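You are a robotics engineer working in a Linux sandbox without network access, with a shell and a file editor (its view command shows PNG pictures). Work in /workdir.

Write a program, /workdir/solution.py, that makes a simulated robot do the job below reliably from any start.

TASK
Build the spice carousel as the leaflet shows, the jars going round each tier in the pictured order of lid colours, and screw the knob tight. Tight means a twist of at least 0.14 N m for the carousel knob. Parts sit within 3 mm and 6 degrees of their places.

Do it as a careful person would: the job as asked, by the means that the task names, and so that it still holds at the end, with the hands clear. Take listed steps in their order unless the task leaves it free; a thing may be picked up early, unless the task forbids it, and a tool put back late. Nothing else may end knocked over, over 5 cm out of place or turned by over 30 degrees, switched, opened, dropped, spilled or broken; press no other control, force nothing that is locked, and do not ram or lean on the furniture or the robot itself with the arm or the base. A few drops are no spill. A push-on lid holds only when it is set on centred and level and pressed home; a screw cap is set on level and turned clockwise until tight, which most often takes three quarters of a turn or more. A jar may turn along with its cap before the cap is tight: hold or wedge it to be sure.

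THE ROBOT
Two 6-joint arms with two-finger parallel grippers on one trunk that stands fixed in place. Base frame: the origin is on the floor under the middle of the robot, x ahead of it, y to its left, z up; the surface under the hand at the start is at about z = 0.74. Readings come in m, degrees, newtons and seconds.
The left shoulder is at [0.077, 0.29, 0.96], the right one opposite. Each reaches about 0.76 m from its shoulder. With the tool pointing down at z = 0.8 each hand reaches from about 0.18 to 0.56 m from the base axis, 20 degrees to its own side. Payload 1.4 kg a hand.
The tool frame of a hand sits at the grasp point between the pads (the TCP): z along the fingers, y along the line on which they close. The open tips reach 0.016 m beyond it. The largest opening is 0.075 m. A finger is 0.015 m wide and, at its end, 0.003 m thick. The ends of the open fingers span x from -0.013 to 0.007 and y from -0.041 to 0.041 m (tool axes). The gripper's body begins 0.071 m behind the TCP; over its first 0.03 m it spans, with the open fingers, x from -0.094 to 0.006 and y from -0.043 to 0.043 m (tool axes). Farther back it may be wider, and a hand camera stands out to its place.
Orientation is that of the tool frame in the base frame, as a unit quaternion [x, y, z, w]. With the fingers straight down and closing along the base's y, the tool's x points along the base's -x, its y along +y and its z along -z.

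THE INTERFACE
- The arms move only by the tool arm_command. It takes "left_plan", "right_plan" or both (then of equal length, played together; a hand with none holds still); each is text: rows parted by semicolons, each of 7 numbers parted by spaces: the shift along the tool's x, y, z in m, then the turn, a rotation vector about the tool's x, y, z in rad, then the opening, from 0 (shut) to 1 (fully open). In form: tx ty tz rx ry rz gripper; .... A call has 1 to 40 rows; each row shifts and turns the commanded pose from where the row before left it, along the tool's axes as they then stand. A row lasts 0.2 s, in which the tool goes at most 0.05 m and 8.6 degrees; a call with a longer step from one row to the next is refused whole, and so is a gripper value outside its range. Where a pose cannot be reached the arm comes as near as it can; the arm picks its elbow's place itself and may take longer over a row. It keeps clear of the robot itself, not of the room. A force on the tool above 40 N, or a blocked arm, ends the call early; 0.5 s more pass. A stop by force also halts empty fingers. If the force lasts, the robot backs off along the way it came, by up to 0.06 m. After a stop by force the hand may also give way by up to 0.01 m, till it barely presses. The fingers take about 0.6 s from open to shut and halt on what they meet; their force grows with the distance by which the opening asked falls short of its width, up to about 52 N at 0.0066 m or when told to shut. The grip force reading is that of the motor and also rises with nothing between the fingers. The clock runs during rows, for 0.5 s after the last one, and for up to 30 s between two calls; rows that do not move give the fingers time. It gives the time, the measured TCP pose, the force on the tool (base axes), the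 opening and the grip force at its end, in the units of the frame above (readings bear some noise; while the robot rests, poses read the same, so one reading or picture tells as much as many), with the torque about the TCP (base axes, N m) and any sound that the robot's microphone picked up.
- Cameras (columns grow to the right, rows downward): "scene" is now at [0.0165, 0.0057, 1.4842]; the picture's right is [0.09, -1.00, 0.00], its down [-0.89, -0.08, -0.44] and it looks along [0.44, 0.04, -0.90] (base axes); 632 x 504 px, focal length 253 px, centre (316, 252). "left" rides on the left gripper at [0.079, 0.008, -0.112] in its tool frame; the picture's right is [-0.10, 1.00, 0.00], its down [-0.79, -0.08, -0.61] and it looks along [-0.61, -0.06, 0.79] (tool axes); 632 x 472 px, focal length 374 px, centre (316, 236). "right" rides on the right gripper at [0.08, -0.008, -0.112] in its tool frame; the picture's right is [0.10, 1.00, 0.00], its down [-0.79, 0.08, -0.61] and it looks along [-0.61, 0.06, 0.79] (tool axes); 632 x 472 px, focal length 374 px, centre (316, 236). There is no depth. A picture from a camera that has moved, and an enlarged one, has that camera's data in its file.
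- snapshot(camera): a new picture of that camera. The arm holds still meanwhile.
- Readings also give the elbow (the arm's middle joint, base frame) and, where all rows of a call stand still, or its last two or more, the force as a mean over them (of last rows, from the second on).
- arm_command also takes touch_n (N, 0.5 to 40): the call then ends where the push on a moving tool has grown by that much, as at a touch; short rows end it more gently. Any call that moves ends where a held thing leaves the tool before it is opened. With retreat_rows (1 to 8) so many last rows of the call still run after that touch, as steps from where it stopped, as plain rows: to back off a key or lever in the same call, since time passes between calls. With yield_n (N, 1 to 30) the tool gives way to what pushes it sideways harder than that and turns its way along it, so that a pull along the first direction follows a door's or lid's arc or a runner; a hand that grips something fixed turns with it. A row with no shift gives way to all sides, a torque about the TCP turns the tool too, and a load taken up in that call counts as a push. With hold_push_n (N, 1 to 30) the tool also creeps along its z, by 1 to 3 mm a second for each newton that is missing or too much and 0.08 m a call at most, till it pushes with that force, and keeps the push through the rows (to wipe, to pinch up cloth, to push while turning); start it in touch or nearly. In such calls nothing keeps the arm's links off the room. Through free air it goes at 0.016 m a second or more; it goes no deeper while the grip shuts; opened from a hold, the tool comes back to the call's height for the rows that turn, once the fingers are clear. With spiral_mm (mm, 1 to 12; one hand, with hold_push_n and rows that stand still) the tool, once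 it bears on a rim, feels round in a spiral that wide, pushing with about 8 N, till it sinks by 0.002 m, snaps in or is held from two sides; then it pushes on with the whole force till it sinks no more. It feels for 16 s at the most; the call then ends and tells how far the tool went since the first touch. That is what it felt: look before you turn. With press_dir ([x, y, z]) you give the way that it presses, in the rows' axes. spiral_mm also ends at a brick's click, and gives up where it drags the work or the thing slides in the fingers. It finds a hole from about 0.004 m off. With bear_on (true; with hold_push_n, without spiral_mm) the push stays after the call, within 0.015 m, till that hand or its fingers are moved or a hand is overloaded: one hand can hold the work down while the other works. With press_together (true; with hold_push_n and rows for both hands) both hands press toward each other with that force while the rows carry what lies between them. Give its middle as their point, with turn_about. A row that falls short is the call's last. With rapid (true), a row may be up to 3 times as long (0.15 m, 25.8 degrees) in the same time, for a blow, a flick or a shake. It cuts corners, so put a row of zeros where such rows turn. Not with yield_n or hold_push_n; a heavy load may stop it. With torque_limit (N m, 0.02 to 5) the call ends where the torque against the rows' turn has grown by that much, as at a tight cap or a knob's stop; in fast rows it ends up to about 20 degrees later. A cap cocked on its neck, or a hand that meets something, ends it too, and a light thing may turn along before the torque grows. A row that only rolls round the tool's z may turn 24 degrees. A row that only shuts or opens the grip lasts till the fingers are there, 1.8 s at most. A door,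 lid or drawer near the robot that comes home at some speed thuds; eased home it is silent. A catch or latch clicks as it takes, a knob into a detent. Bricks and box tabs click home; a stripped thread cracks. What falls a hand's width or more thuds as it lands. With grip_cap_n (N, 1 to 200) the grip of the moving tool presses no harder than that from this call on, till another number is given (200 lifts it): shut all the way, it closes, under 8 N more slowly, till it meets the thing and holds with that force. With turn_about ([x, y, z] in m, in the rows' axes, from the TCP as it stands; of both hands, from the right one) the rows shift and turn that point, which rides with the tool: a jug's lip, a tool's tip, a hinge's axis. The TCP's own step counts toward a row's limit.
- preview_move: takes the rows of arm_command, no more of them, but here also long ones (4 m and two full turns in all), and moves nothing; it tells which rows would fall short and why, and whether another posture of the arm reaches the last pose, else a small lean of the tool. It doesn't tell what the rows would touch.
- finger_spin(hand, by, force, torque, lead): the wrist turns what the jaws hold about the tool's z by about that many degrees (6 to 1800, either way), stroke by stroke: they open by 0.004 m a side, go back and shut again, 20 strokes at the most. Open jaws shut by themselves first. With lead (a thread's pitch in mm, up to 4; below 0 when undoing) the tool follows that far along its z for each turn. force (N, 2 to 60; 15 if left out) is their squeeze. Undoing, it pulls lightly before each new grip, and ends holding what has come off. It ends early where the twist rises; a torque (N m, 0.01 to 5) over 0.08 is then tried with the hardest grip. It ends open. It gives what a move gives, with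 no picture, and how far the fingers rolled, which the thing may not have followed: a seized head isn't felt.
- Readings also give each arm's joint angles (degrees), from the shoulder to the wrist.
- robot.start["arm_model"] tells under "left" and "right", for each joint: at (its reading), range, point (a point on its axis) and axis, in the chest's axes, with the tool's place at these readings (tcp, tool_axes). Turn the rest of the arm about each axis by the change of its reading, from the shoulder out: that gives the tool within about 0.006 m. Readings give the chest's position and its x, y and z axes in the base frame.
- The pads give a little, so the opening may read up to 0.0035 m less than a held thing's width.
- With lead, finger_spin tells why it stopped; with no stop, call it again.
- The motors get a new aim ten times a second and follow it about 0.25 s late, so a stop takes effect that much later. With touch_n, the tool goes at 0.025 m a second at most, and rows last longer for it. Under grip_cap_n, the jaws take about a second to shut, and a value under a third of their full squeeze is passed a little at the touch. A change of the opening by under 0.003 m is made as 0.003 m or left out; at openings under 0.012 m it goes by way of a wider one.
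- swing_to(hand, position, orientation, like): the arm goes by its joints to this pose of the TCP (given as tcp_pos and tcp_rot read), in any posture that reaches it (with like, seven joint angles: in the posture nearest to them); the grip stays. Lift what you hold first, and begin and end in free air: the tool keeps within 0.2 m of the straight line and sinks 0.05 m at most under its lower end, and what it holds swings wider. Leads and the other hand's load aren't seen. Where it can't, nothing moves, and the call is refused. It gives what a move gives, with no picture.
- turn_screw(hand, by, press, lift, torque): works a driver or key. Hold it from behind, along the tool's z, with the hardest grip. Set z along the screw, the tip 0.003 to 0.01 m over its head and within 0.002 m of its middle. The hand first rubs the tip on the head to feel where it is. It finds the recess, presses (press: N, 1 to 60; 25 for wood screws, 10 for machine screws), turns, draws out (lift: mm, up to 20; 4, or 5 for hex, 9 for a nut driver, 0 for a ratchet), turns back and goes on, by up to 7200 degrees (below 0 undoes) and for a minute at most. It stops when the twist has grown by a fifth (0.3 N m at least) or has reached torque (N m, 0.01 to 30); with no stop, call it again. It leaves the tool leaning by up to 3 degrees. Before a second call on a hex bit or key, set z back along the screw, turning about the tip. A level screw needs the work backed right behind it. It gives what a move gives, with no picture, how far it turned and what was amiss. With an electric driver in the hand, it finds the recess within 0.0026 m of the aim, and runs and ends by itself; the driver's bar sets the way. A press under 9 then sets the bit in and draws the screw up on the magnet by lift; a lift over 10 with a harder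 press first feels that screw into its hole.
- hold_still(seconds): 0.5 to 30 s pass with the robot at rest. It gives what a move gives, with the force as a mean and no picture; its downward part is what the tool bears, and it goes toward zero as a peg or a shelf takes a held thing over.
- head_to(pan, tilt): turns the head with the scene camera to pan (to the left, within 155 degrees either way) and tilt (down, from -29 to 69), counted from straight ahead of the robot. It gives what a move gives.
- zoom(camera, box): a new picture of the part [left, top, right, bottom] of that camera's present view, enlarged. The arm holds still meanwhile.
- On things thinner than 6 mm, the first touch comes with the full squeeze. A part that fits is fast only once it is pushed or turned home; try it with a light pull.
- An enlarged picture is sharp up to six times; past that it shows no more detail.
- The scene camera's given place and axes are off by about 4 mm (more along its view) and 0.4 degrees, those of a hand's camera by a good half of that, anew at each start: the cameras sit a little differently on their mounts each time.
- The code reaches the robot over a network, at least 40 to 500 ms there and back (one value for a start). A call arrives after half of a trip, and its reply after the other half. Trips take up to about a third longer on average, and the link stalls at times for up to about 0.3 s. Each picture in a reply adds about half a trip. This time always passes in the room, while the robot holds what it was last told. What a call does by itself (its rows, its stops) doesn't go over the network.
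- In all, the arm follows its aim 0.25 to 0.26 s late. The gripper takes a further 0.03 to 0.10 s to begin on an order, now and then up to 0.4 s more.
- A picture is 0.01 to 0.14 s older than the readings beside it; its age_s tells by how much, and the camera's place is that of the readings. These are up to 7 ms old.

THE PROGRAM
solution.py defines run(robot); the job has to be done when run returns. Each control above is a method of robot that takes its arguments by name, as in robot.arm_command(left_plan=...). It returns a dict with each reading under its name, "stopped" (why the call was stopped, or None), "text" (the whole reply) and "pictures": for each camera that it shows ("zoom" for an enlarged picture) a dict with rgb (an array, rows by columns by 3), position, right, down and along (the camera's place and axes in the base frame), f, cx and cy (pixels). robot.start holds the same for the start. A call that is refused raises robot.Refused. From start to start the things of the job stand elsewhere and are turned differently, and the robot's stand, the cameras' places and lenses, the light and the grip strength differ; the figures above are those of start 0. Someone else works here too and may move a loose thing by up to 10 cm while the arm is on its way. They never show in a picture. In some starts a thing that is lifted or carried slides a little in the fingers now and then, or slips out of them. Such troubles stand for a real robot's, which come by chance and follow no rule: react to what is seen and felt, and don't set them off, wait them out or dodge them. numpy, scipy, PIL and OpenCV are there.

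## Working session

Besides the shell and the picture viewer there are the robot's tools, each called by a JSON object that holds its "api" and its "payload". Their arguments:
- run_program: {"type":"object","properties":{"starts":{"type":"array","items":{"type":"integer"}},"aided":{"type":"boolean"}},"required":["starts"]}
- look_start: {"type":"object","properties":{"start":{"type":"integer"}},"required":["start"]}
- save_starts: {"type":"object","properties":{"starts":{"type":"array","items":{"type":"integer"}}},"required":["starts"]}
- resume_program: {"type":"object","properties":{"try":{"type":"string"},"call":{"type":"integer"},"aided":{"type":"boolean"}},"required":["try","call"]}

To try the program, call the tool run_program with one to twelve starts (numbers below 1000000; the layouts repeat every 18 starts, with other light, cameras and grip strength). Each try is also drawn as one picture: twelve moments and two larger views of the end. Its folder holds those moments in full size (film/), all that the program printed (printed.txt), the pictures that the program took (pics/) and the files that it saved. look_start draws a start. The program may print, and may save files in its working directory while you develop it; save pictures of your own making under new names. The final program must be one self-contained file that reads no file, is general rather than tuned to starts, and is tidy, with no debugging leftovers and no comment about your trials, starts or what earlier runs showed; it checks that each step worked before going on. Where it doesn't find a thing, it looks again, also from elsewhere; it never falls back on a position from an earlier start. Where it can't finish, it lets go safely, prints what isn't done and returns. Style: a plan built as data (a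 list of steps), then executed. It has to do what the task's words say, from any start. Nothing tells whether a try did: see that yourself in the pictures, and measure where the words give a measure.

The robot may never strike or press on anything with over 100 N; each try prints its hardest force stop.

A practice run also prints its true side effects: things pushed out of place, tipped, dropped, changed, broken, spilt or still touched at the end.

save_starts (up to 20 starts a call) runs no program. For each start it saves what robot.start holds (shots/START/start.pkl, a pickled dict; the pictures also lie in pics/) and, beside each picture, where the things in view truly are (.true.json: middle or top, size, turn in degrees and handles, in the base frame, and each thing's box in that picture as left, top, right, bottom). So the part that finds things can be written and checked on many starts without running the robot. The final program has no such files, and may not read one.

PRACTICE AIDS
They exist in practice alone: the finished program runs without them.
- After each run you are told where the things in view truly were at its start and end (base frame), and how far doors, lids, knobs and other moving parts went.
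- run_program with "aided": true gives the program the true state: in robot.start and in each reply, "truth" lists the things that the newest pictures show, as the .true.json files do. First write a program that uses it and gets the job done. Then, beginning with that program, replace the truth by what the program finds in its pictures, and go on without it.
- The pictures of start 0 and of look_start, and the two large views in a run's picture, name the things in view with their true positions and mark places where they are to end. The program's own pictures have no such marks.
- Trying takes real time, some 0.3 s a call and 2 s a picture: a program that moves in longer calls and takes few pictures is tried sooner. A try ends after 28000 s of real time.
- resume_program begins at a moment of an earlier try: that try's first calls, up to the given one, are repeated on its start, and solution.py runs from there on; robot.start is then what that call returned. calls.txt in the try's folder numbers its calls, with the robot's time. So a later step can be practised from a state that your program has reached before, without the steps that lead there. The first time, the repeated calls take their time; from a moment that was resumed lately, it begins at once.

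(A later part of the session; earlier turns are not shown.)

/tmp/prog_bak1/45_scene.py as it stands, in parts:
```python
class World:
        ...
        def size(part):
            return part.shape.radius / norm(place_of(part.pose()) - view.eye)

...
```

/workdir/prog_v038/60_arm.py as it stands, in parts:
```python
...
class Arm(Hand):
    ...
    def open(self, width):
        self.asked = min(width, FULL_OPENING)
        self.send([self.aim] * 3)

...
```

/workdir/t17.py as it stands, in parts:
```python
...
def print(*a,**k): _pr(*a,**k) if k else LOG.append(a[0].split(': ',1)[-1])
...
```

```bash
cd /workdir && grep -n -i -E "open\(|truth|pickle|imwrite|\.save\(|start [0-9]|trial|debug|TODO" solution.py; echo "---"; sed -n 1,110p solution.py
```

```text
1353:    def open(self, width):
1706:                arm.open(arm.opening + 2 * LOOSE)
1739:            arm.open(width + 6 * MM)
1751:            arm.open(opening)
1776:        arm.open(opening)
1963:            arm.open(knob.shape.grip + 2 * SPARE)
---
"""Build the spice carousel of the leaflet.

The scene camera finds the parts. Each later picture refines one joint estimate of the parts'
poses, the cameras' mounts and the arms' own errors, by fitting the parts' outlines to its edges.
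Every grip is chosen against a model of all that stands around, and every step is looked at
before the next one begins. Lengths are in metres and angles in radians, unless noted.
"""
from collections import namedtuple
from functools import partial
from itertools import islice

import cv2
import numpy as np
from scipy.linalg import block_diag
from scipy.ndimage import maximum_filter
from scipy.optimize import linear_sum_assignment
from scipy.spatial import ConvexHull
from scipy.spatial.transform import Rotation

# The jars are named by their lids, and go round each tier clockwise as seen from above.
LOWER = ("white", "black", "brown", "yellow", "orange", "red")
UPPER = ("grey", "pink", "purple", "blue", "teal", "green")

PLAN = [
    ("take_stock", "parts"),
    ("make_room", "carousel"),
    ("thread", "collar"),
    ("thread", "turntable"),
    *[("load", lid) for lid in LOWER],
    ("inspect", "lower tier"),
    ("thread", "spacer"),
    ("thread", "turntable"),
    ("thread", "collar"),
    ("thread", "knob"),
    ("tighten", "knob"),
    *[("load", lid) for lid in UPPER],
    ("inspect", "upper tier"),
]

# ---------------------------------------------------------------------------- geometry

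MM = 0.001
DEG = np.pi / 180
X, Y, Z = np.eye(3)
inverse = np.linalg.inv
norm = np.linalg.norm
outer = np.multiply.outer


def pose(place=(0, 0, 0), turn=(0, 0, 0)):
    """4 x 4 transforms from places and rotation vectors."""
    place, turn = np.broadcast_arrays(np.asarray(place, float), np.asarray(turn, float))
    frame = np.zeros(place.shape[:-1] + (4, 4))
    rotation = Rotation.from_rotvec(turn.reshape(-1, 3).copy()).as_matrix()
    frame[..., :3, :3] = rotation.reshape(place.shape + (3,))
    frame[..., :3, 3] = place
    frame[..., 3, 3] = 1
    return frame


def place_of(frame):
    return frame[..., :3, 3]


def turn_of(frame):
    return Rotation.from_matrix(frame[..., :3, :3]).as_rotvec()


def carry(frame, points):
    """Points given in a frame, in that frame's parent."""
    return points @ frame[..., :3, :3].swapaxes(-1, -2) + frame[..., None, :3, 3]


def twisted(frame, twist):
    """A frame shifted by twist[:3] and turned about its own origin by twist[3:]."""
    return pose(place_of(frame) + twist[..., :3], twist[..., 3:]) @ pose(-place_of(frame)) @ frame


def raised(frame, height, slanted=False):
    """A frame moved up by a height: straight, or slanted along its own z."""
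    way = frame[..., :3, 2] / frame[..., 2:3, 2] if slanted else Z
    return pose(np.asarray(height)[..., None] * way) @ frame


def bearing(vector):
    return np.arctan2(vector[..., 1], vector[..., 0])


def wrapped(angle, lowest):
    return (angle - lowest) % (2 * np.pi) + lowest


def circle(count):
    angles = np.arange(count) * 2 * np.pi / count
    return outer(np.cos(angles), X) + outer(np.sin(angles), Y)


def grid(*axes):
    return np.stack(np.meshgrid(*axes, indexing="ij"), -1).reshape(-1, len(axes))


class Rods:
    """Solid cylinders, each a row of: one end (3), the other end (3), the radius."""

    def __init__(self, rows):
        self.rows = np.reshape(rows, (-1, 7))
        self.start, self.radius = self.rows[:, :3], self.rows[:, 6]
        span = self.rows[:, 3:6] - self.start
        self.length = norm(span, axis=1)
        self.axis = span / self.length[:, None]
```

```bash
cd /workdir && python3 - <<'E'
import glob
from PIL import Image, ImageDraw
fs=sorted(glob.glob('runs/038_start*/film/11_*.png'))
ims=[Image.open(f).convert('RGB') for f in fs]
print([i.size for i in ims][:2], len(ims))
w=480; h=int(w*ims[0].size[1]/ims[0].size[0])
M=Image.new('RGB',(w*4,h*3))
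for k,(f,i) in enumerate(zip(fs,ims)):
    t=i.resize((w,h),Image.LANCZOS); ImageDraw.Draw(t).text((6,6),f.split('/')[1],fill=(255,255,0))
    M.paste(t,(k%4*w,k//4*h))
M.save('ends_038.png')
E
```

```text
[(640, 400), (640, 400)] 12
```

View /workdir/ends_038.png

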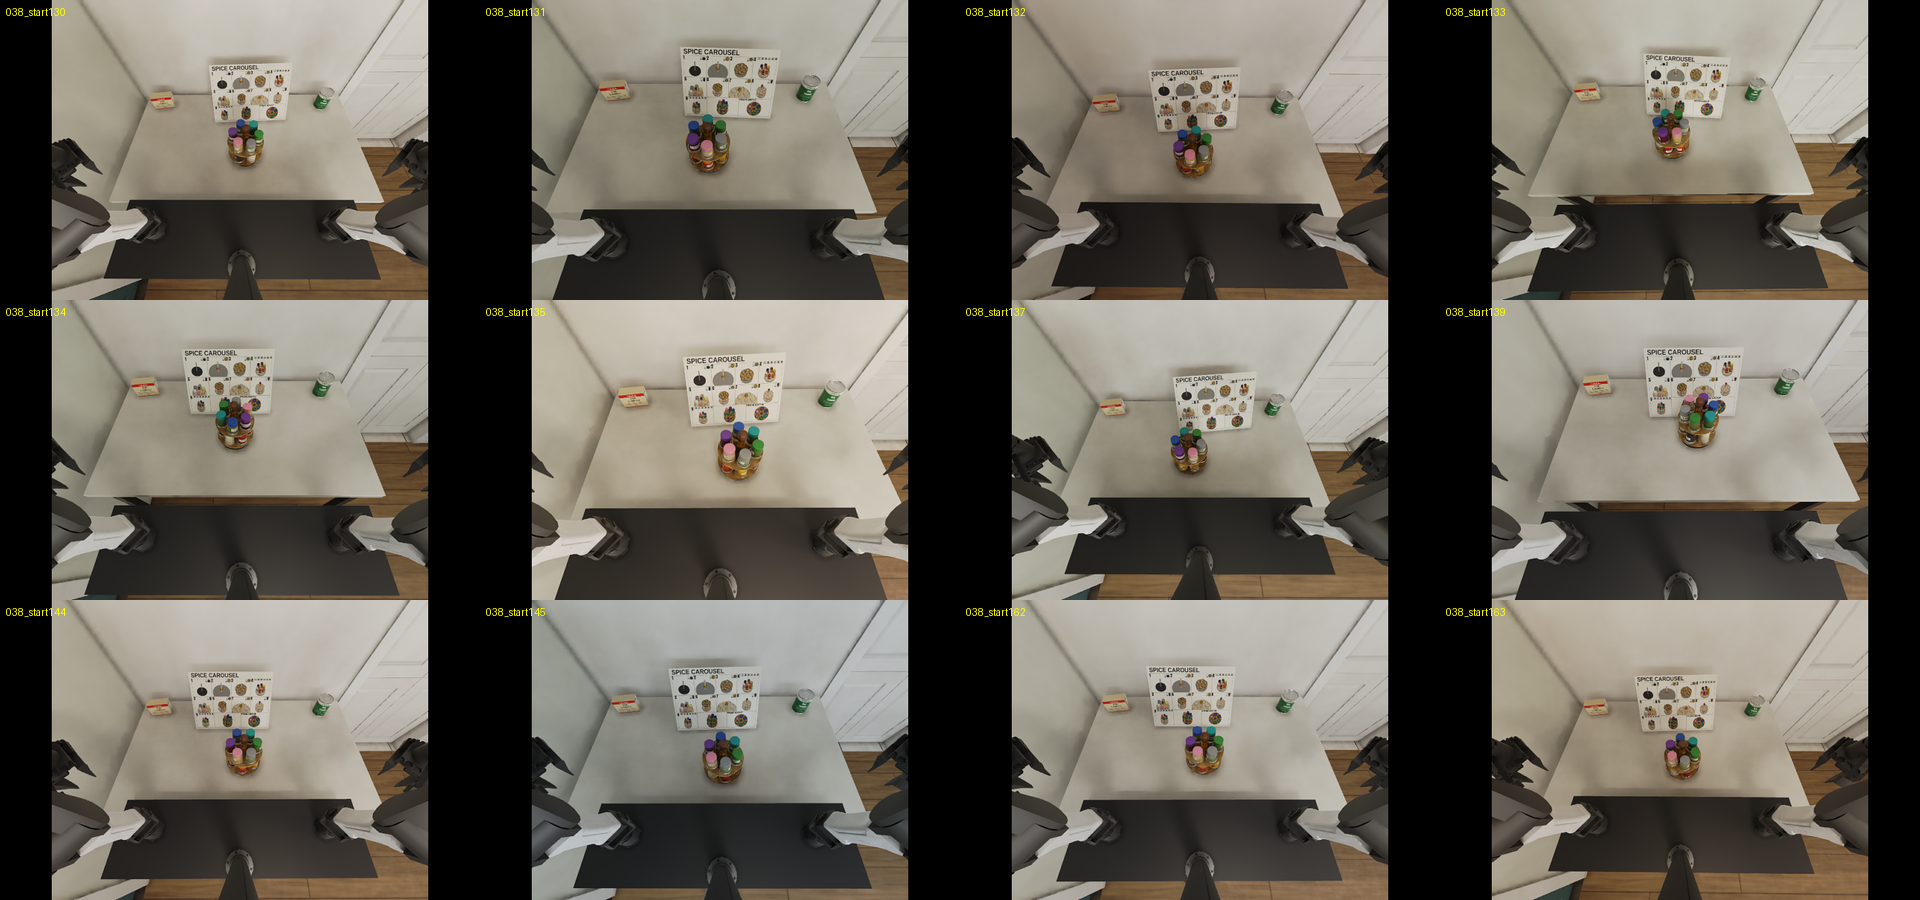

